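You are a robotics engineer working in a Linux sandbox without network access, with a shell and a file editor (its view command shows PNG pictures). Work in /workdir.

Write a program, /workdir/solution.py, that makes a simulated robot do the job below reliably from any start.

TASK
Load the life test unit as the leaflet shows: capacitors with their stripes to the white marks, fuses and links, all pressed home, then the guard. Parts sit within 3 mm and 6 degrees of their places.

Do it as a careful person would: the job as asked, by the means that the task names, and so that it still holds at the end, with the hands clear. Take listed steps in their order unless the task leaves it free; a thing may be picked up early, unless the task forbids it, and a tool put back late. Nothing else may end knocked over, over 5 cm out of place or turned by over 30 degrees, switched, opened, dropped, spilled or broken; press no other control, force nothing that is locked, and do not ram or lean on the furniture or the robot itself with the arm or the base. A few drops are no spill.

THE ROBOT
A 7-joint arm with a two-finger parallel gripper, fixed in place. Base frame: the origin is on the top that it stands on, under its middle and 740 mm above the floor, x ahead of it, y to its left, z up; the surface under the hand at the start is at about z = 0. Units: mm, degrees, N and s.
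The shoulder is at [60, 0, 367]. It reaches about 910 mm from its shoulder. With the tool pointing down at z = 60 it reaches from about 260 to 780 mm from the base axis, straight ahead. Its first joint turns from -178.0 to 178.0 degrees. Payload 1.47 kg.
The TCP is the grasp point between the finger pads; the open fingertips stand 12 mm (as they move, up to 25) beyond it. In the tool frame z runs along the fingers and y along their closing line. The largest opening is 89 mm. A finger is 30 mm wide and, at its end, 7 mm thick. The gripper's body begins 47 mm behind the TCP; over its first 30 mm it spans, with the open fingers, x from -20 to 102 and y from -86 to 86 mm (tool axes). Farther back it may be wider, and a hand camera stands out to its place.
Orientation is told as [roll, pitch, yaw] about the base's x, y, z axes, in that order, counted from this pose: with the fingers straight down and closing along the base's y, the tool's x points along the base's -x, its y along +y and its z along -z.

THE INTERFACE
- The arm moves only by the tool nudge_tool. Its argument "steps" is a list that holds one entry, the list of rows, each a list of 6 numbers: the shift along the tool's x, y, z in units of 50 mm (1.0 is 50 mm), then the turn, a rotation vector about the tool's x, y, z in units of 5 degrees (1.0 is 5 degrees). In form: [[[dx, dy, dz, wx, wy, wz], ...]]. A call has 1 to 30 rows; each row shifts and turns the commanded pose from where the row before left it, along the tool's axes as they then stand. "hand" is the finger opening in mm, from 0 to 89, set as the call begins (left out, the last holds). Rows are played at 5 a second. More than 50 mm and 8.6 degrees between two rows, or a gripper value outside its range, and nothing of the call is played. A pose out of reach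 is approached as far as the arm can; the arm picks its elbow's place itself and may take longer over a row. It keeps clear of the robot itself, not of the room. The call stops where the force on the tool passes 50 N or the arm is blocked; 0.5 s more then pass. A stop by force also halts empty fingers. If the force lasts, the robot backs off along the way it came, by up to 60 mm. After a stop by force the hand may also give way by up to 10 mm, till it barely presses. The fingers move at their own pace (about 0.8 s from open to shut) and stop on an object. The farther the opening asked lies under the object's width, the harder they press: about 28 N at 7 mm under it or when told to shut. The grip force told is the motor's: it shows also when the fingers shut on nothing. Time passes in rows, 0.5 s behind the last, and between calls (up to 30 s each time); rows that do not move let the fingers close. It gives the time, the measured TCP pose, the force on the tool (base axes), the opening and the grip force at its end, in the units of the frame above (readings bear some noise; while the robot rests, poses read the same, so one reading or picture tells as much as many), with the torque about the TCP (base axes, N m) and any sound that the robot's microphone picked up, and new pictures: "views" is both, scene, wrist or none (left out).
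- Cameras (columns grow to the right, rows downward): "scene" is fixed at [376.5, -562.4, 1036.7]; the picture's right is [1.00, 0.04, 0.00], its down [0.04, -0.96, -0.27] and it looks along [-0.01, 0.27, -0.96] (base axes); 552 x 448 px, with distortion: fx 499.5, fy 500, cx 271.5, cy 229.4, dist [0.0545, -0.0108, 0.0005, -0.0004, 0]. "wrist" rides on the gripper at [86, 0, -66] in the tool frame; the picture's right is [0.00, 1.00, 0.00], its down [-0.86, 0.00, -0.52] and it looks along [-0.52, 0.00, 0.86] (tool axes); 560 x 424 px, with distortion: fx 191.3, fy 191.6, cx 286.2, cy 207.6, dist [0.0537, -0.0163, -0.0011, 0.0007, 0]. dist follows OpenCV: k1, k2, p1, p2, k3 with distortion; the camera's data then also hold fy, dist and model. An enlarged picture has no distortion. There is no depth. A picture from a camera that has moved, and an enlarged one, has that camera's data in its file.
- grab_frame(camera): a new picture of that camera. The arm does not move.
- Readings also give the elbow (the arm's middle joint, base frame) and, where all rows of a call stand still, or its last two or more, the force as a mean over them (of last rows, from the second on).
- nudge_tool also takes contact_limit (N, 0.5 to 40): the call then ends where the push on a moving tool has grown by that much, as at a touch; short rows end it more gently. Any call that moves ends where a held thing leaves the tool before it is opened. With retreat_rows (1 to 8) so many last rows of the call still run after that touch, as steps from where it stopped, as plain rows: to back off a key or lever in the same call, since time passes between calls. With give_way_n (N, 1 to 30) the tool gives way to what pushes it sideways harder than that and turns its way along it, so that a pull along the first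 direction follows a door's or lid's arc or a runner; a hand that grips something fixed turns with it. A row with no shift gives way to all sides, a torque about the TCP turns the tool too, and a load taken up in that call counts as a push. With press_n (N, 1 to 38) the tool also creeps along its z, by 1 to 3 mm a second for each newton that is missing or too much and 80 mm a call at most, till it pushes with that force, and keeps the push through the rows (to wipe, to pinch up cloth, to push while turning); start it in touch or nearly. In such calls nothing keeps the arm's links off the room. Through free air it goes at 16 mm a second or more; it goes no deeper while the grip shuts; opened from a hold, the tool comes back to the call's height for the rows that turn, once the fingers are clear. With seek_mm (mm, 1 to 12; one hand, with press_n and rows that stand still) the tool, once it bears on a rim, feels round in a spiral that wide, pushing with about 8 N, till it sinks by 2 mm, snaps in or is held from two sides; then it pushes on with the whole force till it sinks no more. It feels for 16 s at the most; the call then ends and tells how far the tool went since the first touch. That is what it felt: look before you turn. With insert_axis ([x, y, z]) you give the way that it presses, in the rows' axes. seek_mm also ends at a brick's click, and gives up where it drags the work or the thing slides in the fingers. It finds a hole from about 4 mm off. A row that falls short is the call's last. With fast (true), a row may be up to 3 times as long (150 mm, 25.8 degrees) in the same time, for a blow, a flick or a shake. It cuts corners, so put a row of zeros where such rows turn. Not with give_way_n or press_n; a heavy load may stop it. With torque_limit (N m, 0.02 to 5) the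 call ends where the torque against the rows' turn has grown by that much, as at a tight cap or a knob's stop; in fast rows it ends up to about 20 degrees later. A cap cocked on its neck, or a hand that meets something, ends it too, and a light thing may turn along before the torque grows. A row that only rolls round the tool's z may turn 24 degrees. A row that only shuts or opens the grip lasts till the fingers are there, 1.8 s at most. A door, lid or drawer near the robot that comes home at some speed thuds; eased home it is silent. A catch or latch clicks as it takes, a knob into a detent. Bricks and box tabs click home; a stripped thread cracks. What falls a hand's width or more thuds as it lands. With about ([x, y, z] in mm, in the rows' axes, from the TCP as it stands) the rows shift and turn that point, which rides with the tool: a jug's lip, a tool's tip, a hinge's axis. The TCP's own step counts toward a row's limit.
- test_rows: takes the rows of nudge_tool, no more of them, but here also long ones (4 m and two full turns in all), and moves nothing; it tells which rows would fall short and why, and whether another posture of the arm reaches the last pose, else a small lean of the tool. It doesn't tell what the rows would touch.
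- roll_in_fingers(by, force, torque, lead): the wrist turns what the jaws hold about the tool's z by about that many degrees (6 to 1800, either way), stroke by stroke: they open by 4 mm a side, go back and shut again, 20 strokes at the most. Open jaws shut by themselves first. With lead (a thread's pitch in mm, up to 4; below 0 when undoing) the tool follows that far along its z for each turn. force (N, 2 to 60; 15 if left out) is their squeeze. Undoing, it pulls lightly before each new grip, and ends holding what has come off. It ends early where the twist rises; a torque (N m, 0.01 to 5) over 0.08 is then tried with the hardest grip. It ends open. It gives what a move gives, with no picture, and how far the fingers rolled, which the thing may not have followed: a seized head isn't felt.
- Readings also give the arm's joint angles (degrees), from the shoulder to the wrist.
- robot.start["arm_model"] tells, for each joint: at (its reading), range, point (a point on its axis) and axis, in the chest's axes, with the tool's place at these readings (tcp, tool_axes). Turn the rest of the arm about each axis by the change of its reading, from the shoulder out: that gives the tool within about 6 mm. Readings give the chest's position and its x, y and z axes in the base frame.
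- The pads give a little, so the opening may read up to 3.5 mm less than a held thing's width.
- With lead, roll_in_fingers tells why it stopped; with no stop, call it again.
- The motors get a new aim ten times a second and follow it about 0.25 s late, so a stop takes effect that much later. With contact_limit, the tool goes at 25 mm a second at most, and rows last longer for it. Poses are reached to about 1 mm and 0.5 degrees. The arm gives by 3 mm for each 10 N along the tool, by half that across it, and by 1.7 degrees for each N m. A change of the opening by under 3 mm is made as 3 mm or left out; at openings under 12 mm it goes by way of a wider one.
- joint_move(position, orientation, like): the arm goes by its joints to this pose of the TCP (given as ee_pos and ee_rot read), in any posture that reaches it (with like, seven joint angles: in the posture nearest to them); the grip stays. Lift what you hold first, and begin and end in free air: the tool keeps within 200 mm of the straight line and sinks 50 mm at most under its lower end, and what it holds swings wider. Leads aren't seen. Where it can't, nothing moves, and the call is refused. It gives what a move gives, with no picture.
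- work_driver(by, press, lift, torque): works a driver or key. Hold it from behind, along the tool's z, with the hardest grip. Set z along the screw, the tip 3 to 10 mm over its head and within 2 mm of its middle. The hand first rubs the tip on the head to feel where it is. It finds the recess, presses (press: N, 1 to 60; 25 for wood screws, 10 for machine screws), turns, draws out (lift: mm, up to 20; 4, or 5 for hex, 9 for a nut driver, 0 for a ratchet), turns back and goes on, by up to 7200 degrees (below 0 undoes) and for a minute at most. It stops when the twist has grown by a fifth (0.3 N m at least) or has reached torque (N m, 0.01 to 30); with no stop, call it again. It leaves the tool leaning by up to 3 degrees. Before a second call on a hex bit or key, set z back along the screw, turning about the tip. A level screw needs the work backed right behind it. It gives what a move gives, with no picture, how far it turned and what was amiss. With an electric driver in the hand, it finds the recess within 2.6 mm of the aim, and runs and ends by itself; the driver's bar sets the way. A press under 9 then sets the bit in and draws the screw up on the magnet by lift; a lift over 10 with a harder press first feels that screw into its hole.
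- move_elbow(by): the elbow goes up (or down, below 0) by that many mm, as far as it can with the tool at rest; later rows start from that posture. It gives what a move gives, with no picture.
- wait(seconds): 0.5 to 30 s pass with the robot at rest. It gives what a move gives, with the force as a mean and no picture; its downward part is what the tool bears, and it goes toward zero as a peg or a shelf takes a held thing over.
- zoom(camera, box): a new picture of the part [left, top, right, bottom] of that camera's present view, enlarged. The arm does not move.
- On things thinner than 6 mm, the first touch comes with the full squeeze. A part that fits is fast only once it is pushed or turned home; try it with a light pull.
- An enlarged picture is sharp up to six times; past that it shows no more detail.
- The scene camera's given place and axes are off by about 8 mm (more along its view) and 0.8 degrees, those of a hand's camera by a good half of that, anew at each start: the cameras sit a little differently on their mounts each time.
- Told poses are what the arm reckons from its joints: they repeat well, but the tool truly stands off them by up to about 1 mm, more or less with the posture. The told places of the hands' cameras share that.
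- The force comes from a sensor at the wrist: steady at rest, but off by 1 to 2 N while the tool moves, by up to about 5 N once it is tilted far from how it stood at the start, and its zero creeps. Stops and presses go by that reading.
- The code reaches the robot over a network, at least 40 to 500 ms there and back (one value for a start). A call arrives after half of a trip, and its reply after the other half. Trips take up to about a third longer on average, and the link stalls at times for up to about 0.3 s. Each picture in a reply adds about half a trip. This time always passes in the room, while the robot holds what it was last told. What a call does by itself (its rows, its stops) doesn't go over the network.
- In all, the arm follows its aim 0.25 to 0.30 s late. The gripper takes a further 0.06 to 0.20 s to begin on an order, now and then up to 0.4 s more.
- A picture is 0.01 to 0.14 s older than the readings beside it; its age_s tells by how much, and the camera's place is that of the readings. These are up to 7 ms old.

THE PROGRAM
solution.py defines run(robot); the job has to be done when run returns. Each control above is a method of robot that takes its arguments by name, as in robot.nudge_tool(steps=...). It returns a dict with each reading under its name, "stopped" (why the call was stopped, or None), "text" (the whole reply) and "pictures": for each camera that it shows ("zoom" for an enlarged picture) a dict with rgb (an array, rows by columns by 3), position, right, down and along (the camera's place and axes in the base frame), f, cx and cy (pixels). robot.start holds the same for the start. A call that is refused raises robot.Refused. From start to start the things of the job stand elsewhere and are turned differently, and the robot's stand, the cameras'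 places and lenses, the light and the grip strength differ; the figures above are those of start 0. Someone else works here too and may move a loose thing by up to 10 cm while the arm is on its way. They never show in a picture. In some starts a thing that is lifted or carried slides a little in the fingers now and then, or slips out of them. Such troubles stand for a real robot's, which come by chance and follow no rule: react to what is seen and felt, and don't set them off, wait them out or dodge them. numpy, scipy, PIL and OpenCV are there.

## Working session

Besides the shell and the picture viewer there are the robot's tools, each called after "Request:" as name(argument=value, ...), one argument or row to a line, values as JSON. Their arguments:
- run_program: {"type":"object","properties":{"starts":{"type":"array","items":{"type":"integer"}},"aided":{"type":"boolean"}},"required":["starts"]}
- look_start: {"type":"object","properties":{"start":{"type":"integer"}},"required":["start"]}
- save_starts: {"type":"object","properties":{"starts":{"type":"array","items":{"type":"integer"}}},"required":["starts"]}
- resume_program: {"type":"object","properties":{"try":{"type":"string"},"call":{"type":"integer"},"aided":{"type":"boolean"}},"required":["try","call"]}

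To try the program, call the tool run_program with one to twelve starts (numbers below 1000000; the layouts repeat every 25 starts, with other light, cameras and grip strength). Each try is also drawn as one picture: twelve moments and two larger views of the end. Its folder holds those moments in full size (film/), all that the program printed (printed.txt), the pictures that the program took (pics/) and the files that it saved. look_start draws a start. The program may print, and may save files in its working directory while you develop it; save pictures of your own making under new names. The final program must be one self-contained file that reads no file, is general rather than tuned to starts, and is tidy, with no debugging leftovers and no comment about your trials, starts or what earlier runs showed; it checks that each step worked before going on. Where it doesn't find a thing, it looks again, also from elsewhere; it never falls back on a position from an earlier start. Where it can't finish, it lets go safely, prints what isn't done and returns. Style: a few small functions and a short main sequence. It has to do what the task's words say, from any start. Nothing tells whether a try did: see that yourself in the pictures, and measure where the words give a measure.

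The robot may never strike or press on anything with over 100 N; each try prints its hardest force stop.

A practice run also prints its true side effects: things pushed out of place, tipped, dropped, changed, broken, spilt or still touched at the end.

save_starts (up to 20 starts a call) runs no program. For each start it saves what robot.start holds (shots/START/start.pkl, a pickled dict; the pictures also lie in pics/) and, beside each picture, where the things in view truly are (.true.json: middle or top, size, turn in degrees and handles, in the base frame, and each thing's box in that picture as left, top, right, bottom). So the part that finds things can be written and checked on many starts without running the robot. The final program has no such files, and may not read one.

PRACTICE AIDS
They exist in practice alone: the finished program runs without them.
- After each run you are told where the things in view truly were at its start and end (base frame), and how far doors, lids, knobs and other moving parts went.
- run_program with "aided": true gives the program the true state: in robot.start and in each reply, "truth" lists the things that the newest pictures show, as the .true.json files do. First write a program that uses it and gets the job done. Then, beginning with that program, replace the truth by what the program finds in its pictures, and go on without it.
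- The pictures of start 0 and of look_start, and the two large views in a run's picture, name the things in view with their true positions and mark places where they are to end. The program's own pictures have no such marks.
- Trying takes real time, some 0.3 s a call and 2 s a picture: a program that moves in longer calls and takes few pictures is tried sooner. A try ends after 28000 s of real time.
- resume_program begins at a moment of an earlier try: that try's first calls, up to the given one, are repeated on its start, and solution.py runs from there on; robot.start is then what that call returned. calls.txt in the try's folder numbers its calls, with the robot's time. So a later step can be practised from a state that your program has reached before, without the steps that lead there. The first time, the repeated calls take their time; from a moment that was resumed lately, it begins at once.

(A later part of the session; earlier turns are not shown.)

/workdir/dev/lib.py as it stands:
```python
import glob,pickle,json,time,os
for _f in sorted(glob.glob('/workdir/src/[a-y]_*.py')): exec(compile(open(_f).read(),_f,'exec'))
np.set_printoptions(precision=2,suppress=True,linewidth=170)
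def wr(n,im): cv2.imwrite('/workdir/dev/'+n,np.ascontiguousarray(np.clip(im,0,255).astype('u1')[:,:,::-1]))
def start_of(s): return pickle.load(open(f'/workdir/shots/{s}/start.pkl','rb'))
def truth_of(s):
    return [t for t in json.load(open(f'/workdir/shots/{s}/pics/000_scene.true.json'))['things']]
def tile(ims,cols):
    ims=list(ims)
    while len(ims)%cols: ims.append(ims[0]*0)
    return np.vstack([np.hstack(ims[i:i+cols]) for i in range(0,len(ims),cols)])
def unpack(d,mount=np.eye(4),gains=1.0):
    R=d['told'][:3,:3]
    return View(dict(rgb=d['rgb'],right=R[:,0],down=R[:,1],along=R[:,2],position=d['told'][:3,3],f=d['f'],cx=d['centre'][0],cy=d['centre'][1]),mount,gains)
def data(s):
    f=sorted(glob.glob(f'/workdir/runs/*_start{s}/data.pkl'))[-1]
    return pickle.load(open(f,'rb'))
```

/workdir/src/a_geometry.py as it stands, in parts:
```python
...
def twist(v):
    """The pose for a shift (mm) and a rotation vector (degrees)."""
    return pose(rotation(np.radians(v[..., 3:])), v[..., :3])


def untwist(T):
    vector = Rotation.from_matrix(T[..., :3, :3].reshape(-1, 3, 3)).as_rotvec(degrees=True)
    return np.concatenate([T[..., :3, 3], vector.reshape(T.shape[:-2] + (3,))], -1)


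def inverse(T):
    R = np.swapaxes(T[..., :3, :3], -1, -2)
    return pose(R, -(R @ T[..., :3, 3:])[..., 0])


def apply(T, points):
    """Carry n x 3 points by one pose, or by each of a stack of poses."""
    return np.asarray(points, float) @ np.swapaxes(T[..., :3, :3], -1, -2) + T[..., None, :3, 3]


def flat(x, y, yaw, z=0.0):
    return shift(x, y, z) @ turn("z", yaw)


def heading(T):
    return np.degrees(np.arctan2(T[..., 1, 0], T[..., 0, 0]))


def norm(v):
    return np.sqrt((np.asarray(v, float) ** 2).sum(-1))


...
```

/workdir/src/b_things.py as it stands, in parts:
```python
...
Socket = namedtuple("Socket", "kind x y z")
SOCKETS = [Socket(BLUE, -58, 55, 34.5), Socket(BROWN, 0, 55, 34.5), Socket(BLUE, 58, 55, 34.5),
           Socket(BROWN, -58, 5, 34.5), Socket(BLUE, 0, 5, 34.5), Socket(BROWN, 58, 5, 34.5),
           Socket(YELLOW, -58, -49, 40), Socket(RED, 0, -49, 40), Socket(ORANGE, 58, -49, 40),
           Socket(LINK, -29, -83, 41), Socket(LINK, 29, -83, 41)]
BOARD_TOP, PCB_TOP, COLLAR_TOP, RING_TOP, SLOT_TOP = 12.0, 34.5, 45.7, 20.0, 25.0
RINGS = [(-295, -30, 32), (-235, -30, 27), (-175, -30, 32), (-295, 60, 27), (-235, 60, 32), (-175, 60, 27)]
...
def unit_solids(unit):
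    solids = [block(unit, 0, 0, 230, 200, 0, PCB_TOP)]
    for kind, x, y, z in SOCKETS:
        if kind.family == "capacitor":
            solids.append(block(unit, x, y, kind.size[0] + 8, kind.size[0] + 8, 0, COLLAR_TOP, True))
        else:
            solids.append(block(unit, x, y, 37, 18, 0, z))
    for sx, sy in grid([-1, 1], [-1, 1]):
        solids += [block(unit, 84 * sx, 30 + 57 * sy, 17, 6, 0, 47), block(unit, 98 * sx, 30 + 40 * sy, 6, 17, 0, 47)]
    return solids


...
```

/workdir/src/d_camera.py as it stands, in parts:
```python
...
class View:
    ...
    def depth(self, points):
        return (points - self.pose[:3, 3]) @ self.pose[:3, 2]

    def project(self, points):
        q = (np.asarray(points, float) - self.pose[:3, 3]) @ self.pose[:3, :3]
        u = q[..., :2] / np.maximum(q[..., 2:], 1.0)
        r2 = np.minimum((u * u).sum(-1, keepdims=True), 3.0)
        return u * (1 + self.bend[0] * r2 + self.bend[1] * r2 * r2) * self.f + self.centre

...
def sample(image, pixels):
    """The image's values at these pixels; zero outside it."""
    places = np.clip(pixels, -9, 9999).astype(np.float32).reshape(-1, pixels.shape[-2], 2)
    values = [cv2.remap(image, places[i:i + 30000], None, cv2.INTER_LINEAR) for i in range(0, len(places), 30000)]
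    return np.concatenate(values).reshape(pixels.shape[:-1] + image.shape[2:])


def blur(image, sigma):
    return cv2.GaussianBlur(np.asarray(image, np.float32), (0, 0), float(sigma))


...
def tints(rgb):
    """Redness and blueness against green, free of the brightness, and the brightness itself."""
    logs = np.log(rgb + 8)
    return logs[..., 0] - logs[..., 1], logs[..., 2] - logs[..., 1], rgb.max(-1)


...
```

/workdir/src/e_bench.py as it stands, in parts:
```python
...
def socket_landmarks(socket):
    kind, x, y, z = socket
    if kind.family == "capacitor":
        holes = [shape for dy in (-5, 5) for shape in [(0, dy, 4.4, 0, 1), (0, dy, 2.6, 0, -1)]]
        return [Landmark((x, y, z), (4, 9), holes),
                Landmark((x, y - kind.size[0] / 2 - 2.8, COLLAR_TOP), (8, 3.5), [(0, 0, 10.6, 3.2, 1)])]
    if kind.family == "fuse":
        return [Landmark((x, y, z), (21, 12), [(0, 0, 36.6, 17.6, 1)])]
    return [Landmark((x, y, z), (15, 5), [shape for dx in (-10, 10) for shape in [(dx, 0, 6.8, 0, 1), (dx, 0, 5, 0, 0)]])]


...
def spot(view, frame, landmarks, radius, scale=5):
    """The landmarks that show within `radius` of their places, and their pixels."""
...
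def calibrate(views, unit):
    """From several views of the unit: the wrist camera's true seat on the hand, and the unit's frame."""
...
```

Request:
run_program(
  starts=[13,14,15,17,18,19,20,21,22,23,24],
  aided=true,
)

```text
start 13: the program ran to its end; ended at 124 s after 107 calls; force stops 0; side effects: none; picture: runs/009_start13/film.png
truly, at the start (base frame, mm): life test unit middle [393.0, -300.0, 30.0], turned -45.0 degrees; clear guard middle [646.0, -391.0, 48.0], turned -45.0 degrees; blue test capacitor middle [190.0, -52.0, 27.0], turned -156.0 degrees; brown test capacitor middle [166.0, -3.0, 12.0], turned 154.0 degrees; blue test capacitor middle [422.0, -122.0, 27.0], turned 7.0 degrees; brown test capacitor middle [193.0, -216.0, 25.0], turned -96.0 degrees; blue test capacitor middle [142.0, -200.0, 27.0], turned 35.0 degrees; brown test capacitor middle [330.0, -44.0, 25.0], turned -1.0 degrees; yellow plug-in fuse middle [321.0, -429.0, 9.0], turned -55.0 degrees; red plug-in fuse middle [544.0, -582.0, 17.0], turned -125.0 degrees; orange plug-in fuse middle [581.0, -443.0, 17.0], turned 30.0 degrees; white link plug middle [533.0, -403.0, 18.0], turned -138.0 degrees; white link plug middle [539.0, -233.0, 18.0], turned 49.0 degrees; life test kit board middle [414.0, -279.0, 13.0], turned -45.0 degrees
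truly, at the end (base frame, mm): life test unit middle [393.0, -300.0, 30.0], turned -45.0 degrees; clear guard middle [646.0, -391.0, 48.0], turned -45.0 degrees; blue test capacitor middle [190.0, -52.0, 27.0], turned -156.0 degrees; brown test capacitor middle [166.0, -3.0, 12.0], turned 154.0 degrees; blue test capacitor middle [422.0, -122.0, 27.0], turned 7.0 degrees; brown test capacitor middle [193.0, -216.0, 25.0], turned -96.0 degrees; blue test capacitor middle [142.0, -200.0, 27.0], turned 35.0 degrees; brown test capacitor middle [330.0, -44.0, 25.0], turned -1.0 degrees; yellow plug-in fuse middle [321.0, -429.0, 9.0], turned -55.0 degrees; red plug-in fuse middle [544.0, -582.0, 17.0], turned -125.0 degrees; orange plug-in fuse middle [581.0, -443.0, 17.0], turned 30.0 degrees; white link plug middle [533.0, -403.0, 18.0], turned -138.0 degrees; white link plug middle [539.0, -233.0, 18.0], turned 49.0 degrees; life test kit board middle [414.0, -279.0, 13.0], turned -45.0 degrees; leaflet middle [622.0, -40.0, 133.0], turned -51.0 degrees; black banana plug middle [762.0, -476.0, 6.0], turned -45.0 degrees
mount [-1.84  2.64  7.54 -0.58  0.43 -0.29] unit [ 394.  -298.9    1.6] [0.001 0.007]

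start 14: the program ran to its end; ended at 183 s after 111 calls; force stops 0; side effects: none; picture: runs/009_start14/film.png
truly, at the start (base frame, mm): life test unit middle [513.0, 96.0, 30.0], turned 84.0 degrees; clear guard middle [733.0, 180.0, 48.0], turned 0.0 degrees; blue test capacitor middle [189.0, 118.0, 27.0], turned 90.0 degrees; brown test capacitor middle [314.0, 210.0, 25.0], turned -95.0 degrees; blue test capacitor middle [231.0, 250.0, 27.0], turned 76.0 degrees; brown test capacitor middle [270.0, 188.0, 24.0], turned -55.0 degrees; blue test capacitor middle [284.0, 137.0, 27.0], turned 178.0 degrees; brown test capacitor middle [236.0, -3.0, 25.0], turned 71.0 degrees; yellow plug-in fuse middle [792.0, 101.0, 17.0], turned 26.0 degrees; red plug-in fuse middle [682.0, 91.0, 17.0], turned 86.0 degrees; orange plug-in fuse middle [548.0, -79.0, 10.0], turned -90.0 degrees; white link plug middle [589.0, 265.0, 12.0], turned -90.0 degrees; white link plug middle [743.0, -55.0, 18.0], turned -135.0 degrees; life test kit board middle [490.0, 95.0, 13.0], turned 0.0 degrees
truly, at the end (base frame, mm): life test unit middle [513.0, 96.0, 30.0], turned 84.0 degrees; clear guard middle [733.0, 180.0, 48.0], turned 0.0 degrees; brown test capacitor middle [314.0, 210.0, 25.0], turned -95.0 degrees; blue test capacitor middle [231.0, 250.0, 27.0], turned 76.0 degrees; brown test capacitor middle [236.0, -3.0, 25.0], turned 71.0 degrees; yellow plug-in fuse middle [792.0, 101.0, 17.0], turned 26.0 degrees; red plug-in fuse middle [682.0, 91.0, 17.0], turned 86.0 degrees; orange plug-in fuse middle [548.0, -79.0, 10.0], turned -90.0 degrees; white link plug middle [589.0, 265.0, 12.0], turned -90.0 degrees; white link plug middle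 [743.0, -55.0, 18.0], turned -135.0 degrees; life test kit board middle [490.0, 95.0, 13.0], turned 0.0 degrees; black banana plug middle [875.0, 202.0, 6.0], turned 0.0 degrees; black banana plug middle [915.0, 202.0, 6.0], turned 0.0 degrees; green banana plug middle [960.0, 202.0, 6.0], turned 0.0 degrees
mount [-2.03 -4.07  3.17 -0.4   0.15 -0.05] unit [511.5  96.2   0.7] [-0.004  0.007]

start 15: the program ran to its end; ended at 130 s after 108 calls; force stops 0; side effects: none; picture: runs/009_start15/film.png
truly, at the start (base frame, mm): life test unit middle [479.0, 26.0, 30.0], turned -99.0 degrees; clear guard middle [733.0, 180.0, 48.0], turned 0.0 degrees; blue test capacitor middle [157.0, -2.0, 27.0], turned -26.0 degrees; brown test capacitor middle [322.0, 210.0, 25.0], turned -144.0 degrees; blue test capacitor middle [569.0, 237.0, 27.0], turned -4.0 degrees; brown test capacitor middle [306.0, 6.0, 25.0], turned 97.0 degrees; blue test capacitor middle [218.0, 116.0, 27.0], turned -48.0 degrees; brown test capacitor middle [217.0, 227.0, 25.0], turned -135.0 degrees; yellow plug-in fuse middle [803.0, 37.0, 17.0], turned -96.0 degrees; red plug-in fuse middle [698.0, -46.0, 17.0], turned -95.0 degrees; orange plug-in fuse middle [508.0, 178.0, 17.0], turned -2.0 degrees; white link plug middle [470.0, 208.0, 18.0], turned 148.0 degrees; white link plug middle [744.0, -83.0, 10.0], turned -143.0 degrees; life test kit board middle [490.0, 95.0, 13.0], turned 0.0 degrees; leaflet middle [488.0, 439.0, 133.0], turned -2.0 degrees
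truly, at the end (base frame, mm): life test unit middle [479.0, 26.0, 30.0], turned -99.0 degrees; clear guard middle [733.0, 180.0, 48.0], turned 0.0 degrees; brown test capacitor middle [322.0, 210.0, 25.0], turned -144.0 degrees; blue test capacitor middle [569.0, 237.0, 27.0], turned -4.0 degrees; blue test capacitor middle [218.0, 116.0, 27.0], turned -48.0 degrees; brown test capacitor middle [217.0, 227.0, 25.0], turned -135.0 degrees; yellow plug-in fuse middle [803.0, 37.0, 17.0], turned -96.0 degrees; red plug-in fuse middle [698.0, -46.0, 17.0], turned -95.0 degrees; orange plug-in fuse middle [508.0, 178.0, 17.0], turned -2.0 degrees; white link plug middle [470.0, 208.0, 18.0], turned 148.0 degrees; white link plug middle [744.0, -83.0, 10.0], turned -143.0 degrees; life test kit board middle [490.0, 95.0, 13.0], turned 0.0 degrees; black banana plug middle [875.0, 202.0, 6.0], turned 0.0 degrees; black banana plug middle [915.0, 202.0, 6.0], turned 0.0 degrees
mount [-0.22  4.19  6.11 -0.27  0.35  0.38] unit [480.2  25.7   0.7] [0.    0.006]

start 17: the program ran to its end; ended at 136 s after 111 calls; force stops 0; side effects: none; picture: runs/009_start17/film.png
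truly, at the start (base frame, mm): life test unit middle [490.0, 65.0, 30.0], turned 0.0 degrees; clear guard middle [733.0, 180.0, 48.0], turned 0.0 degrees; blue test capacitor middle [287.0, 164.0, 27.0], turned -6.0 degrees; brown test capacitor middle [289.0, 308.0, 13.0], turned -102.0 degrees; blue test capacitor middle [567.0, 201.0, 27.0], turned 16.0 degrees; brown test capacitor middle [243.0, 116.0, 25.0], turned -26.0 degrees; blue test capacitor middle [286.0, 71.0, 27.0], turned -11.0 degrees; brown test capacitor middle [242.0, -37.0, 25.0], turned 130.0 degrees; yellow plug-in fuse middle [778.0, 101.0, 17.0], turned 44.0 degrees; red plug-in fuse middle [793.0, 20.0, 17.0], turned 65.0 degrees; orange plug-in fuse middle [660.0, 44.0, 17.0], turned 89.0 degrees; white link plug middle [488.0, 220.0, 18.0], turned -11.0 degrees; white link plug middle [751.0, -61.0, 18.0], turned 92.0 degrees; leaflet middle [399.0, 416.0, 133.0], turned -6.0 degrees; red banana plug middle [105.0, 202.0, 6.0], turned 0.0 degrees; red test lead middle [85.0, 356.0, 3.0]
truly, at the end (base frame, mm): life test unit middle [490.0, 65.0, 30.0], turned 0.0 degrees; clear guard middle [733.0, 180.0, 48.0], turned 0.0 degrees; blue test capacitor middle [287.0, 164.0, 27.0], turned -6.0 degrees; brown test capacitor middle [289.0, 308.0, 13.0], turned -102.0 degrees; blue test capacitor middle [567.0, 201.0, 27.0], turned 16.0 degrees; brown test capacitor middle [243.0, 116.0, 25.0], turned -26.0 degrees; blue test capacitor middle [286.0, 71.0, 27.0], turned -11.0 degrees; brown test capacitor middle [242.0, -37.0, 25.0], turned 130.0 degrees; yellow plug-in fuse middle [778.0, 101.0, 17.0], turned 44.0 degrees; red plug-in fuse middle [793.0, 20.0, 17.0], turned 65.0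 degrees; orange plug-in fuse middle [660.0, 44.0, 17.0], turned 89.0 degrees; white link plug middle [488.0, 220.0, 18.0], turned -11.0 degrees; white link plug middle [751.0, -61.0, 18.0], turned 92.0 degrees; life test kit board middle [490.0, 95.0, 13.0], turned 0.0 degrees; black banana plug middle [875.0, 202.0, 6.0], turned 0.0 degrees; black banana plug middle [915.0, 202.0, 6.0], turned 0.0 degrees
mount [-0.65  0.78 -2.18  0.51 -0.06 -0.28] unit [4.9e+02 6.6e+01 2.0e-01] [0.001 0.006]

start 18: the program ran to its end; ended at 130 s after 107 calls; force stops 0; side effects: none; picture: runs/009_start18/film.png
truly, at the start (base frame, mm): life test unit middle [490.0, 65.0, 30.0], turned 0.0 degrees; clear guard middle [733.0, 180.0, 48.0], turned 0.0 degrees; blue test capacitor middle [181.0, 206.0, 27.0], turned -82.0 degrees; brown test capacitor middle [343.0, 178.0, 24.0], turned 97.0 degrees; blue test capacitor middle [512.0, 212.0, 27.0], turned 15.0 degrees; brown test capacitor middle [288.0, 154.0, 24.0], turned -6.0 degrees; blue test capacitor middle [292.0, -17.0, 27.0], turned -95.0 degrees; brown test capacitor middle [185.0, 16.0, 25.0], turned -13.0 degrees; yellow plug-in fuse middle [717.0, -28.0, 17.0], turned 138.0 degrees; red plug-in fuse middle [795.0, 37.0, 17.0], turned 15.0 degrees; orange plug-in fuse middle [469.0, 269.0, 11.0], turned -65.0 degrees; white link plug middle [762.0, 97.0, 18.0], turned -85.0 degrees; white link plug middle [717.0, 30.0, 18.0], turned -122.0 degrees; life test kit board middle [490.0, 95.0, 13.0], turned 0.0 degrees; leaflet middle [433.0, 410.0, 133.0], turned -3.0 degrees; red banana plug middle [105.0, 202.0, 6.0], turned 0.0 degrees
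truly, at the end (base frame, mm): life test unit middle [490.0, 65.0, 30.0], turned 0.0 degrees; clear guard middle [733.0, 180.0, 48.0], turned 0.0 degrees; blue test capacitor middle [181.0, 206.0, 27.0], turned -82.0 degrees; brown test capacitor middle [343.0, 178.0, 24.0], turned 97.0 degrees; blue test capacitor middle [512.0, 212.0, 27.0], turned 15.0 degrees; brown test capacitor middle [288.0, 154.0, 24.0], turned -6.0 degrees; blue test capacitor middle [292.0, -17.0, 27.0], turned -95.0 degrees; brown test capacitor middle [185.0, 16.0, 25.0], turned -13.0 degrees; yellow plug-in fuse middle [717.0, -28.0, 17.0], turned 138.0 degrees; red plug-in fuse middle [795.0, 37.0, 17.0], turned 15.0 degrees; orange plug-in fuse middle [469.0, 269.0, 11.0], turned -65.0 degrees; white link plug middle [762.0, 97.0, 18.0], turned -85.0 degrees; white link plug middle [717.0, 30.0, 18.0], turned -122.0 degrees; life test kit board middle [490.0, 95.0, 13.0], turned 0.0 degrees; black banana plug middle [875.0, 202.0, 6.0], turned 0.0 degrees; black banana plug middle [915.0, 202.0, 6.0], turned 0.0 degrees
mount [-3.29  5.2   3.79  0.13 -0.36 -0.18] unit [489.7  65.6   0.5] [-0.     0.007]

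start 19: the program ran to its end; ended at 143 s after 108 calls; force stops 0; side effects: none; picture: runs/009_start19/film.png
truly, at the start (base frame, mm): life test unit middle [476.0, -287.0, 30.0], turned -175.0 degrees; clear guard middle [370.0, -17.0, 48.0], turned 90.0 degrees; blue test capacitor middle [534.0, -523.0, 27.0], turned -48.0 degrees; brown test capacitor middle [298.0, -452.0, 24.0], turned -110.0 degrees; blue test capacitor middle [308.0, -599.0, 27.0], turned -125.0 degrees; brown test capacitor middle [556.0, -448.0, 25.0], turned 9.0 degrees; blue test capacitor middle [483.0, -521.0, 27.0], turned 83.0 degrees; brown test capacitor middle [598.0, -491.0, 24.0], turned 79.0 degrees; yellow plug-in fuse middle [598.0, 16.0, 17.0], turned 53.0 degrees; red plug-in fuse middle [272.0, -9.0, 5.0], turned 82.0 degrees; orange plug-in fuse middle [617.0, -111.0, 17.0], turned -32.0 degrees; white link plug middle [458.0, 4.0, 18.0], turned 115.0 degrees; white link plug middle [575.0, -81.0, 18.0], turned -96.0 degrees; life test kit board middle [455.0, -260.0, 13.0], turned 90.0 degrees; black banana plug middle [348.0, 125.0, 6.0], turned 90.0 degrees
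truly, at the end (base frame, mm): life test unit middle [476.0, -287.0, 30.0], turned -175.0 degrees; clear guard middle [370.0, -17.0, 48.0], turned 90.0 degrees; blue test capacitor middle [534.0, -523.0, 27.0], turned -48.0 degrees; brown test capacitor middle [298.0, -452.0, 24.0], turned -110.0 degrees; blue test capacitor middle [308.0, -599.0, 27.0], turned -125.0 degrees; brown test capacitor middle [556.0, -448.0, 25.0], turned 9.0 degrees; blue test capacitor middle [483.0, -521.0, 27.0], turned 83.0 degrees; brown test capacitor middle [598.0, -491.0, 24.0], turned 79.0 degrees; yellow plug-in fuse middle [598.0, 16.0, 17.0], turned 53.0 degrees; red plug-in fuse middle [272.0, -9.0, 5.0], turned 82.0 degrees; orange plug-in fuse middle [617.0, -111.0, 17.0], turned -32.0 degrees; white link plug middle [458.0, 4.0, 18.0], turned 115.0 degrees; white link plug middle [575.0, -81.0, 18.0], turned -96.0 degrees; life test kit board middle [455.0, -260.0, 13.0], turned 90.0 degrees; black banana plug middle [348.0, 125.0, 6.0], turned 90.0 degrees; black banana plug middle [348.0, 165.0, 6.0], turned 90.0 degrees
mount [ 2.15 -1.27 -2.75 -1.01  0.37  0.87] unit [ 477.1 -286.5   -0.6] [-0.002  0.003]

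start 20: the program ran to its end; ended at 129 s after 107 calls; force stops 0; side effects: none; picture: runs/009_start20/film.png
truly, at the start (base frame, mm): life test unit middle [393.0, -300.0, 30.0], turned -45.0 degrees; clear guard middle [646.0, -391.0, 48.0], turned -45.0 degrees; blue test capacitor middle [268.0, -146.0, 27.0], turned -107.0 degrees; brown test capacitor middle [360.0, -147.0, 24.0], turned -66.0 degrees; blue test capacitor middle [482.0, -187.0, 27.0], turned -140.0 degrees; brown test capacitor middle [372.0, -74.0, 25.0], turned -16.0 degrees; blue test capacitor middle [191.0, -52.0, 27.0], turned -132.0 degrees; brown test capacitor middle [285.0, 23.0, 25.0], turned 99.0 degrees; yellow plug-in fuse middle [465.0, -541.0, 17.0], turned 135.0 degrees; red plug-in fuse middle [635.0, -486.0, 17.0], turned -24.0 degrees; orange plug-in fuse middle [574.0, -517.0, 17.0], turned -81.0 degrees; white link plug middle [536.0, -260.0, 18.0], turned -12.0 degrees; white link plug middle [379.0, -484.0, 11.0], turned -36.0 degrees; life test kit board middle [414.0, -279.0, 13.0], turned -45.0 degrees
truly, at the end (base frame, mm): life test unit middle [393.0, -300.0, 30.0], turned -45.0 degrees; clear guard middle [646.0, -391.0, 48.0], turned -45.0 degrees; blue test capacitor middle [268.0, -146.0, 27.0], turned -107.0 degrees; brown test capacitor middle [360.0, -147.0, 24.0], turned -66.0 degrees; blue test capacitor middle [482.0, -187.0, 27.0], turned -140.0 degrees; brown test capacitor middle [372.0, -74.0, 25.0], turned -16.0 degrees; blue test capacitor middle [191.0, -52.0, 27.0], turned -132.0 degrees; brown test capacitor middle [285.0, 23.0, 25.0], turned 99.0 degrees; yellow plug-in fuse middle [465.0, -541.0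, 17.0], turned 135.0 degrees; red plug-in fuse middle [635.0, -486.0, 17.0], turned -24.0 degrees; orange plug-in fuse middle [574.0, -517.0, 17.0], turned -81.0 degrees; white link plug middle [536.0, -260.0, 18.0], turned -12.0 degrees; white link plug middle [379.0, -484.0, 11.0], turned -36.0 degrees; life test kit board middle [414.0, -279.0, 13.0], turned -45.0 degrees
mount [ 2.37 -0.47  3.87 -0.12 -0.35  0.43] unit [ 393.2 -299.2    1. ] [-0.002  0.01 ]

start 21: the program ran to its end; ended at 130 s after 107 calls; force stops 0; side effects: none; picture: runs/009_start21/film.png
truly, at the start (base frame, mm): life test unit middle [490.0, 65.0, 30.0], turned 0.0 degrees; clear guard middle [733.0, 180.0, 48.0], turned 0.0 degrees; blue test capacitor middle [230.0, -14.0, 27.0], turned 12.0 degrees; brown test capacitor middle [324.0, 239.0, 24.0], turned -18.0 degrees; blue test capacitor middle [330.0, 95.0, 27.0], turned 55.0 degrees; brown test capacitor middle [209.0, 200.0, 25.0], turned 31.0 degrees; blue test capacitor middle [290.0, 14.0, 27.0], turned 38.0 degrees; brown test capacitor middle [269.0, 195.0, 25.0], turned -45.0 degrees; yellow plug-in fuse middle [500.0, 195.0, 17.0], turned 137.0 degrees; red plug-in fuse middle [526.0, -74.0, 10.0], turned -4.0 degrees; orange plug-in fuse middle [701.0, -56.0, 17.0], turned 91.0 degrees; white link plug middle [770.0, -64.0, 18.0], turned -130.0 degrees; white link plug middle [652.0, -46.0, 18.0], turned -117.0 degrees; red banana plug middle [105.0, 202.0, 6.0], turned 0.0 degrees; red test lead middle [85.0, 356.0, 3.0]; leaflet middle [570.0, 430.0, 133.0], turned -5.0 degrees
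truly, at the end (base frame, mm): life test unit middle [490.0, 65.0, 30.0], turned 0.0 degrees; clear guard middle [733.0, 180.0, 48.0], turned 0.0 degrees; blue test capacitor middle [230.0, -14.0, 27.0], turned 12.0 degrees; blue test capacitor middle [330.0, 95.0, 27.0], turned 55.0 degrees; blue test capacitor middle [290.0, 14.0, 27.0], turned 38.0 degrees; brown test capacitor middle [269.0, 195.0, 25.0], turned -45.0 degrees; red plug-in fuse middle [526.0, -74.0, 10.0], turned -4.0 degrees; orange plug-in fuse middle [701.0, -56.0, 17.0], turned 91.0 degrees; white link plug middle [770.0, -64.0, 18.0], turned -130.0 degrees; white link plug middle [652.0, -46.0, 18.0], turned -117.0 degrees; life test kit board middle [490.0, 95.0, 13.0], turned 0.0 degrees; green banana plug middle [960.0, 202.0, 6.0], turned 0.0 degrees; green banana plug middle [1000.0, 202.0, 6.0], turned 0.0 degrees
mount [ 3.09 -1.12  0.54  0.57 -0.37 -0.01] unit [4.899e+02 6.700e+01 4.000e-01] [0.    0.008]

start 22: the program ran to its end; ended at 161 s after 110 calls; force stops 0; side effects: none; picture: runs/009_start22/film.png
truly, at the start (base frame, mm): life test unit middle [393.0, -300.0, 30.0], turned -45.0 degrees; clear guard middle [646.0, -391.0, 48.0], turned -45.0 degrees; blue test capacitor middle [328.0, -22.0, 27.0], turned 75.0 degrees; brown test capacitor middle [540.0, -210.0, 25.0], turned -16.0 degrees; blue test capacitor middle [243.0, 83.0, 15.0], turned 138.0 degrees; brown test capacitor middle [352.0, -75.0, 25.0], turned 87.0 degrees; blue test capacitor middle [134.0, -192.0, 27.0], turned 176.0 degrees; brown test capacitor middle [265.0, 14.0, 25.0], turned 109.0 degrees; yellow plug-in fuse middle [287.0, -397.0, 11.0], turned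 46.0 degrees; red plug-in fuse middle [364.0, -467.0, 10.0], turned -40.0 degrees; orange plug-in fuse middle [544.0, -586.0, 17.0], turned 12.0 degrees; white link plug middle [476.0, -498.0, 18.0], turned -41.0 degrees; white link plug middle [575.0, -518.0, 18.0], turned 20.0 degrees; life test kit board middle [414.0, -279.0, 13.0], turned -45.0 degrees
truly, at the end (base frame, mm): life test unit middle [393.0, -300.0, 30.0], turned -45.0 degrees; clear guard middle [646.0, -391.0, 48.0], turned -45.0 degrees; blue test capacitor middle [328.0, -22.0, 27.0], turned 75.0 degrees; brown test capacitor middle [540.0, -210.0, 25.0], turned -16.0 degrees; blue test capacitor middle [243.0, 83.0, 15.0], turned 138.0 degrees; brown test capacitor middle [352.0, -75.0, 25.0], turned 87.0 degrees; brown test capacitor middle [265.0, 14.0, 25.0], turned 109.0 degrees; yellow plug-in fuse middle [287.0, -397.0, 11.0], turned 46.0 degrees; red plug-in fuse middle [364.0, -467.0, 10.0], turned -40.0 degrees; orange plug-in fuse middle [544.0, -586.0, 17.0], turned 12.0 degrees; white link plug middle [476.0, -498.0, 18.0], turned -41.0 degrees; white link plug middle [575.0, -518.0, 18.0], turned 20.0 degrees; black banana plug middle [762.0, -476.0, 6.0], turned -45.0 degrees; black banana plug middle [790.0, -504.0, 6.0], turned -45.0 degrees; life test kit board middle [414.0, -279.0, 13.0], turned -45.0 degrees; green banana plug middle [822.0, -536.0, 6.0], turned -45.0 degrees
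mount [ 2.55 -3.95  2.1   0.18  0.48  0.22] unit [ 393.6 -300.1    0.9] [0.002 0.005]

start 23: the program ran to its end; ended at 123 s after 109 calls; force stops 0; side effects: none; picture: runs/009_start23/film.png
truly, at the start (base frame, mm): life test unit middle [393.0, -300.0, 30.0], turned -45.0 degrees; clear guard middle [646.0, -391.0, 48.0], turned -45.0 degrees; blue test capacitor middle [298.0, -12.0, 27.0], turned 5.0 degrees; brown test capacitor middle [477.0, -136.0, 25.0], turned -50.0 degrees; blue test capacitor middle [258.0, -214.0, 27.0], turned -44.0 degrees; brown test capacitor middle [252.0, -154.0, 24.0], turned -59.0 degrees; blue test capacitor middle [174.0, -46.0, 27.0], turned -177.0 degrees; brown test capacitor middle [205.0, -225.0, 25.0], turned 8.0 degrees; yellow plug-in fuse middle [562.0, -463.0, 29.0], turned -45.0 degrees; red plug-in fuse middle [454.0, -524.0, 17.0], turned -118.0 degrees; orange plug-in fuse middle [559.0, -288.0, 17.0], turned -136.0 degrees; white link plug middle [355.0, -452.0, 18.0], turned 156.0 degrees; white link plug middle [430.0, -490.0, 18.0], turned 95.0 degrees; leaflet middle [700.0, -91.0, 133.0], turned -30.0 degrees; life test kit board middle [414.0, -279.0, 13.0], turned -45.0 degrees; red banana plug middle [217.0, 69.0, 6.0], turned -45.0 degrees
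truly, at the end (base frame, mm): life test unit middle [393.0, -300.0, 30.0], turned -45.0 degrees; clear guard middle [646.0, -391.0, 48.0], turned -45.0 degrees; blue test capacitor middle [298.0, -12.0, 27.0], turned 5.0 degrees; brown test capacitor middle [477.0, -136.0, 25.0], turned -50.0 degrees; blue test capacitor middle [258.0, -214.0, 27.0], turned -44.0 degrees; brown test capacitor middle [252.0, -154.0, 24.0], turned -59.0 degrees; brown test capacitor middle [205.0, -225.0, 25.0], turned 8.0 degrees; yellow plug-in fuse middle [562.0, -463.0, 29.0], turned -45.0 degrees; red plug-in fuse middle [454.0, -524.0, 17.0], turned -118.0 degrees; orange plug-in fuse middle [559.0, -288.0, 17.0], turned -136.0 degrees; white link plug middle [355.0, -452.0, 18.0], turned 156.0 degrees; white link plug middle [430.0, -490.0, 18.0], turned 95.0 degrees; life test kit board middle [414.0, -279.0, 13.0], turned -45.0 degrees; black banana plug middle [762.0, -476.0, 6.0], turned -45.0 degrees; black banana plug middle [790.0, -504.0, 6.0], turned -45.0 degrees; green banana plug middle [822.0, -536.0, 6.0], turned -45.0 degrees
mount [ 0.55 -2.32 -5.5   0.    0.4  -0.63] unit [ 393.  -300.1    1.3] [0.    0.005]

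start 24: the program ran to its end; ended at 137 s after 114 calls; force stops 0; side effects: none; picture: runs/009_start24/film.png
truly, at the start (base frame, mm): life test unit middle [393.0, -300.0, 30.0], turned -45.0 degrees; clear guard middle [646.0, -391.0, 48.0], turned -45.0 degrees; blue test capacitor middle [368.0, -13.0, 27.0], turned 58.0 degrees; brown test capacitor middle [175.0, 26.0, 19.0], turned 141.0 degrees; blue test capacitor middle [159.0, -46.0, 27.0], turned -122.0 degrees; brown test capacitor middle [174.0, -131.0, 25.0], turned 150.0 degrees; blue test capacitor middle [194.0, -217.0, 27.0], turned 71.0 degrees; brown test capacitor middle [113.0, -172.0, 25.0], turned -165.0 degrees; yellow plug-in fuse middle [513.0, -595.0, 17.0], turned 140.0 degrees; red plug-in fuse middle [489.0, -527.0, 17.0], turned 104.0 degrees; orange plug-in fuse middle [525.0, -477.0, 17.0], turned 86.0 degrees; white link plug middle [500.0, -184.0, 18.0], turned -35.0 degrees; white link plug middle [564.0, -245.0, 18.0], turned 51.0 degrees; red test lead middle [312.0, 192.0, 3.0]; leaflet middle [718.0, -121.0, 133.0], turned -39.0 degrees; red banana plug middle [217.0, 69.0, 6.0], turned -45.0 degrees
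truly, at the end (base frame, mm): life test unit middle [393.0, -300.0, 30.0], turned -45.0 degrees; clear guard middle [646.0, -391.0, 48.0], turned -45.0 degrees; blue test capacitor middle [368.0, -13.0, 27.0], turned 58.0 degrees; brown test capacitor middle [175.0, 26.0, 19.0], turned 141.0 degrees; blue test capacitor middle [159.0, -46.0, 27.0], turned -122.0 degrees; brown test capacitor middle [174.0, -131.0, 25.0], turned 150.0 degrees; blue test capacitor middle [194.0, -217.0, 27.0], turned 71.0 degrees; brown test capacitor middle [113.0, -172.0, 25.0], turned -165.0 degrees; yellow plug-in fuse middle [513.0, -595.0, 17.0], turned 140.0 degrees; red plug-in fuse middle [489.0, -527.0, 17.0], turned 104.0 degrees; orange plug-in fuse middle [525.0, -477.0, 17.0], turned 86.0 degrees; white link plug middle [500.0, -184.0, 18.0], turned -35.0 degrees; white link plug middle [564.0, -245.0, 18.0], turned 51.0 degrees; life test kit board middle [414.0, -279.0, 13.0], turned -45.0 degrees; leaflet middle [718.0, -121.0, 133.0], turned -39.0 degrees; black banana plug middle [762.0, -476.0, 6.0], turned -45.0 degrees
mount [ 2.74 -0.09  1.2   0.07  0.11 -0.12] unit [ 3.932e+02 -3.001e+02  1.000e-01] [0.001 0.007]
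```

```bash
cd /workdir/dev; cat > t.py <<'E'
from lib import *
# refine landmark geometry with all layouts: residual of each landmark on a level unit
marks=[m for s in SOCKETS for m in socket_landmarks(s)]
P0=np.array([m.point for m in marks],float); acc=[]
for s in range(25):
    if s==16: continue
    D=data(s); V=[unpack(d) for d in D['cal']]; mount,unit,g=calibrate(V,D['unit'])
    found=[spot(v,unit,marks,1.5) for v in V]
    idx=[[int(np.argmin(norm(P0-p))) for p in f[0]] for f in found]
    U=flat(*unit[:2,3],heading(unit))
    def err(x):
        P=P0+x[6:].reshape(-1,3); r=[x[6:]*.02,x[:6]*.05]
        for v,f,i in zip(V,found,idx):
            v.pose=v.told@twist(x[:6]); r.append((v.project(apply(U,P[i]))-f[1]).ravel())
        return np.concatenate(r)
    x=least_squares(err,np.r_[untwist(mount),P0.ravel()*0],loss='soft_l1',f_scale=.5).x
    t=[t for t in D['start']['truth'] if t['name']=='life test unit'][0]
    acc.append((x[6:].reshape(-1,3),(inverse(flat(*t['centre'][:2],t['yaw']))@U)[:2,3]))
A=np.array([a[0] for a in acc]); print('offset',np.mean([a[1] for a in acc],0),np.std([a[1] for a in acc],0))
print(np.c_[P0+np.median(A,0),(A-A.mean(1,keepdims=True)).std(0)])
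E
python3 t.py
```

```text
offset [-0.11  0.96] [0.4  0.61]
[[-57.98  54.87  35.36   0.29   0.27   0.21]
 [-57.98  36.69  46.22   0.27   0.19   0.16]
 [ -0.04  54.87  35.51   0.09   0.28   0.16]
 [ -0.    39.2   46.25   0.06   0.18   0.12]
 [ 57.96  54.9   35.19   0.3    0.29   0.21]
 [ 57.94  36.73  46.24   0.28   0.18   0.12]
 [-57.96   4.9   35.25   0.27   0.08   0.15]
 [-57.96 -10.82  46.1    0.27   0.07   0.11]
 [ -0.     4.9   35.26   0.02   0.06   0.04]
 [  0.02 -13.31  46.16   0.03   0.05   0.06]
 [ 57.96   4.93  35.23   0.27   0.1    0.18]
 [ 57.97 -10.79  46.16   0.29   0.07   0.12]
 [-57.9  -49.04  40.14   0.29   0.22   0.11]
 [  0.03 -49.    40.22   0.07   0.21   0.11]
 [ 57.99 -49.02  40.16   0.29   0.21   0.12]
 [-28.99 -83.07  41.25   0.16   0.39   0.19]
 [ 29.01 -83.04  41.25   0.17   0.38   0.14]]
```

```bash
cd /workdir/src; python3 - <<'E'
s=open('b_things.py').read()
s=s.replace(', 55, 34.5)',', 56, 35)').replace(', 5, 34.5)',', 6, 35)').replace('-49, 40','-48, 40').replace('-83, 41','-82, 41').replace('12.0, 34.5, 45.7','12.0, 35.0, 46.0').replace('30 + 57 * sy','31 + 56.5 * sy').replace('30 + 40 * sy','31 + 40 * sy')
open('b_things.py','w').write(s)
s=open('e_bench.py').read()
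s=s.replace('/ 2 - 2.8, COLLAR','/ 2 - 3.2, COLLAR')
open('e_bench.py','w').write(s)
E
cd ../dev; cat > t.py <<'E'
from lib import *
marks=[m for s in SOCKETS for m in socket_landmarks(s)]
for s in range(25):
    D=data(s); V=[unpack(d) for d in D['cal']]; mount,unit,g=calibrate(V,D['unit'])
    found=[spot(v,unit,marks,1.5) for v in V]; f0=[v.f for v in V]
    def err(x):
        r=[x[:6]*.05]
        for v,f,ff in zip(V,found,f0):
            v.pose=v.told@twist(x[:6]); v.f=ff*(1+(x[12]/100 if len(x)>12 else 0)); r.append((v.project(apply(unit@twist(x[6:12]),f[0]))-f[1]).ravel())
        return np.concatenate(r)
    a=least_squares(err,np.r_[untwist(mount),np.zeros(6)],loss='soft_l1',f_scale=.5); b=least_squares(err,np.r_[a.x,0],loss='soft_l1',f_scale=.5)
    if s%2==0: print(s,sum(len(f[0]) for f in found),round(a.fun.std(),3),round(b.fun.std(),3),'f%',b.x[12].round(2),'dz',(b.x[2]-a.x[2]).round(2),'unit z,tilt',unit[2,3].round(2),np.degrees(unit[2,:2]),g)
    D.update(mount=mount,unit=unit,gains=g); f=sorted(glob.glob(f'/workdir/runs/*_start{s}/data.pkl'))[-1]; pickle.dump(D,open(f,'wb'))
ims=[]
for s,k in ((0,4),(0,8),(2,10),(7,4),(8,4),(11,8),(22,4),(24,3),(6,12),(16,12),(15,2),(13,3),(16,3),(23,8),(18,12),(9,10)):
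    D=data(s); t,vs=D['close'][k-1]
    for v in vs[:2]:
        im=cv2.resize(v['rgb'],(210,158),interpolation=cv2.INTER_AREA); cv2.putText(im,f"{s} {t['name'][:6]}",(2,12),0,.4,(255,0,255)); ims.append(im)
wr('a.png',tile(ims,8))
E
python3 t.py
```

```text
0 76 0.255 0.244 f% 0.55 dz -1.13 unit z,tilt 0.13 [ 0.05 -0.11] [0.97 1.   1.05]
2 69 0.206 0.205 f% -0.12 dz 0.24 unit z,tilt -0.01 [-0.14  0.02] [1.04 1.   1.  ]
4 73 0.287 0.287 f% 0.04 dz -0.07 unit z,tilt 0.55 [ 0.01 -0.01] [1.03 1.   0.98]
6 75 0.321 0.312 f% -0.45 dz 0.89 unit z,tilt -1.3 [ 0.15 -0.2 ] [1.01 1.   1.02]
8 72 0.286 0.285 f% 0.25 dz -0.53 unit z,tilt 0.41 [-0.07  0.03] [1.   1.   1.01]
10 68 0.249 0.249 f% -0.05 dz 0.09 unit z,tilt 0.51 [-0.01 -0.01] [1. 1. 1.]
12 73 0.234 0.234 f% 0.09 dz -0.21 unit z,tilt -0.53 [0.03 0.14] [1. 1. 1.]
14 74 0.46 0.45 f% 0.87 dz -1.83 unit z,tilt 0.42 [-0.14  0.08] [0.96 1.   1.06]
16 75 0.26 0.26 f% -0.08 dz 0.15 unit z,tilt -1.82 [-0.11  1.29] [1.   1.   1.01]
18 70 0.286 0.285 f% 0.11 dz -0.19 unit z,tilt 0.21 [0.   0.08] [1.   1.   0.99]
20 73 0.387 0.387 f% 0.14 dz -0.26 unit z,tilt 0.75 [-0.14  0.23] [0.98 1.   1.02]
22 78 0.202 0.199 f% 0.32 dz -0.62 unit z,tilt 0.55 [ 0.12 -0.09] [0.99 1.   1.01]
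24 72 0.185 0.185 f% -0.07 dz 0.13 unit z,tilt -0.23 [0.03 0.07] [1.01 1.   1.  ]
```

View /workdir/dev/a.png

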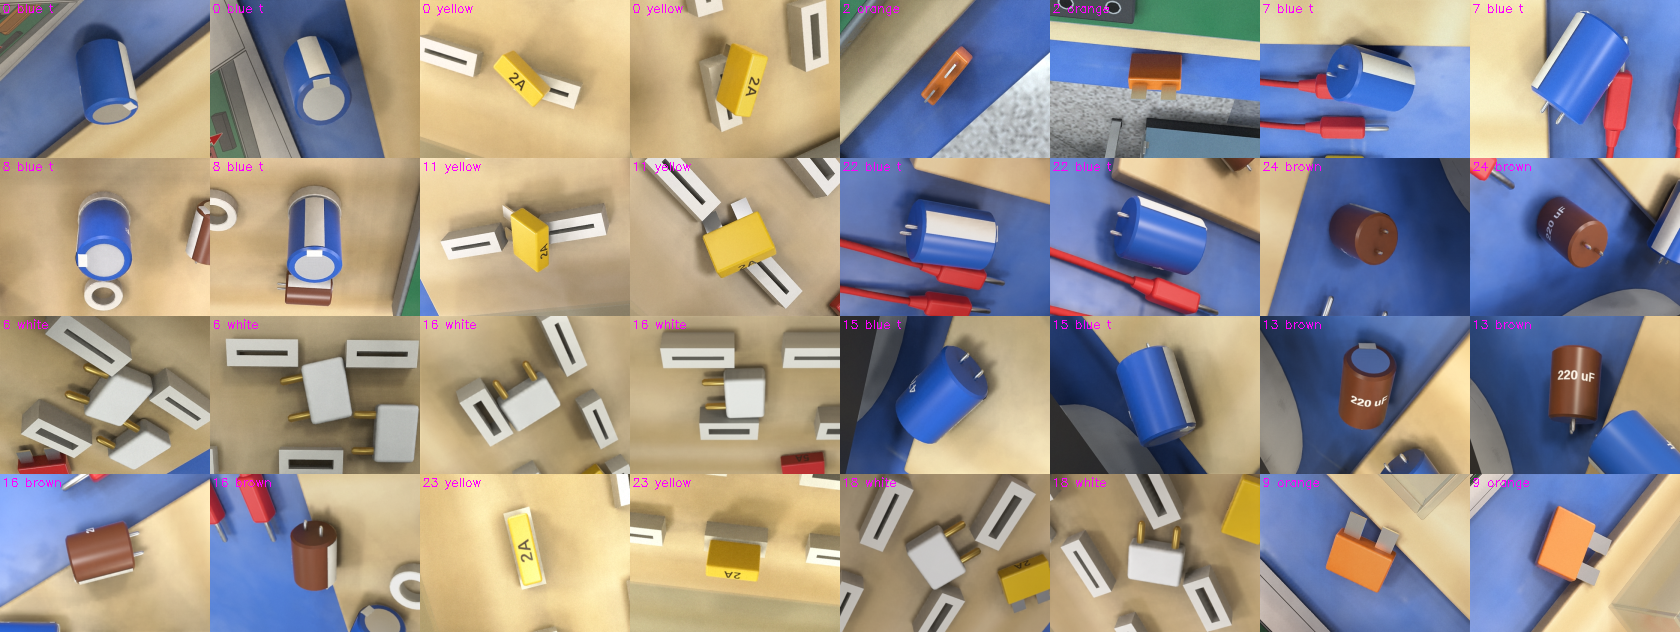

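```bash
cd /workdir/dev; cat > t.py <<'E'
from lib import *
cols={'blue':(0,0,255),'brown':(120,60,20),'yellow':(230,200,0),'red':(255,0,0),'orange':(255,130,0),'white':(150,150,150),'clear':(255,0,255)}
im=np.full((2,620,760,3),255,'u1'); rng=np.random.default_rng(0)
def put(k,rgb,c):
    r,b,l=tints(rgb)
    x=((r+1.6)*200).astype(int).clip(0,759); y=((1.25-b)*170).astype(int).clip(0,619); im[k][y,x]=c
for s in range(25):
    D=data(s)
    for t,vs in D['close']:
        n=t['name'].split()[0]; P=np.array(t['centre'],float)
        if n=='clear': P[2]=75
        for d in vs:
            v=unpack(d,D['mount'],D['gains']); rgb=blur(v.rgb,1)
            u=v.project(P); R=(10 if n in('blue','brown') else 5)*v.f/v.depth(P)
            px=u+rng.uniform(-.7,.7,(150,2))*R; put(0,sample(rgb,px),cols[n])
            px=rng.uniform(0,1,(1500,2))*(v.size-1); px=px[norm(px-u)>33*v.f/v.depth(P)][:300]; c=sample(rgb,px); put(1,c,c.clip(0,230))
for k in (0,1):
    for a in np.arange(-1.5,2.1,.5): im[k][::5,int((a+1.6)*200)]=0; cv2.putText(im[k],f'{a}',(int((a+1.6)*200),12),0,.4,(0,0,0))
    for a in np.arange(-2,1.1,.5): im[k][int((1.25-a)*170),::5]=0; cv2.putText(im[k],f'{a}',(2,int((1.25-a)*170)),0,.4,(0,0,0))
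wr('a.png',np.hstack(im))
E
python3 t.py
```

```text
(no output)
```

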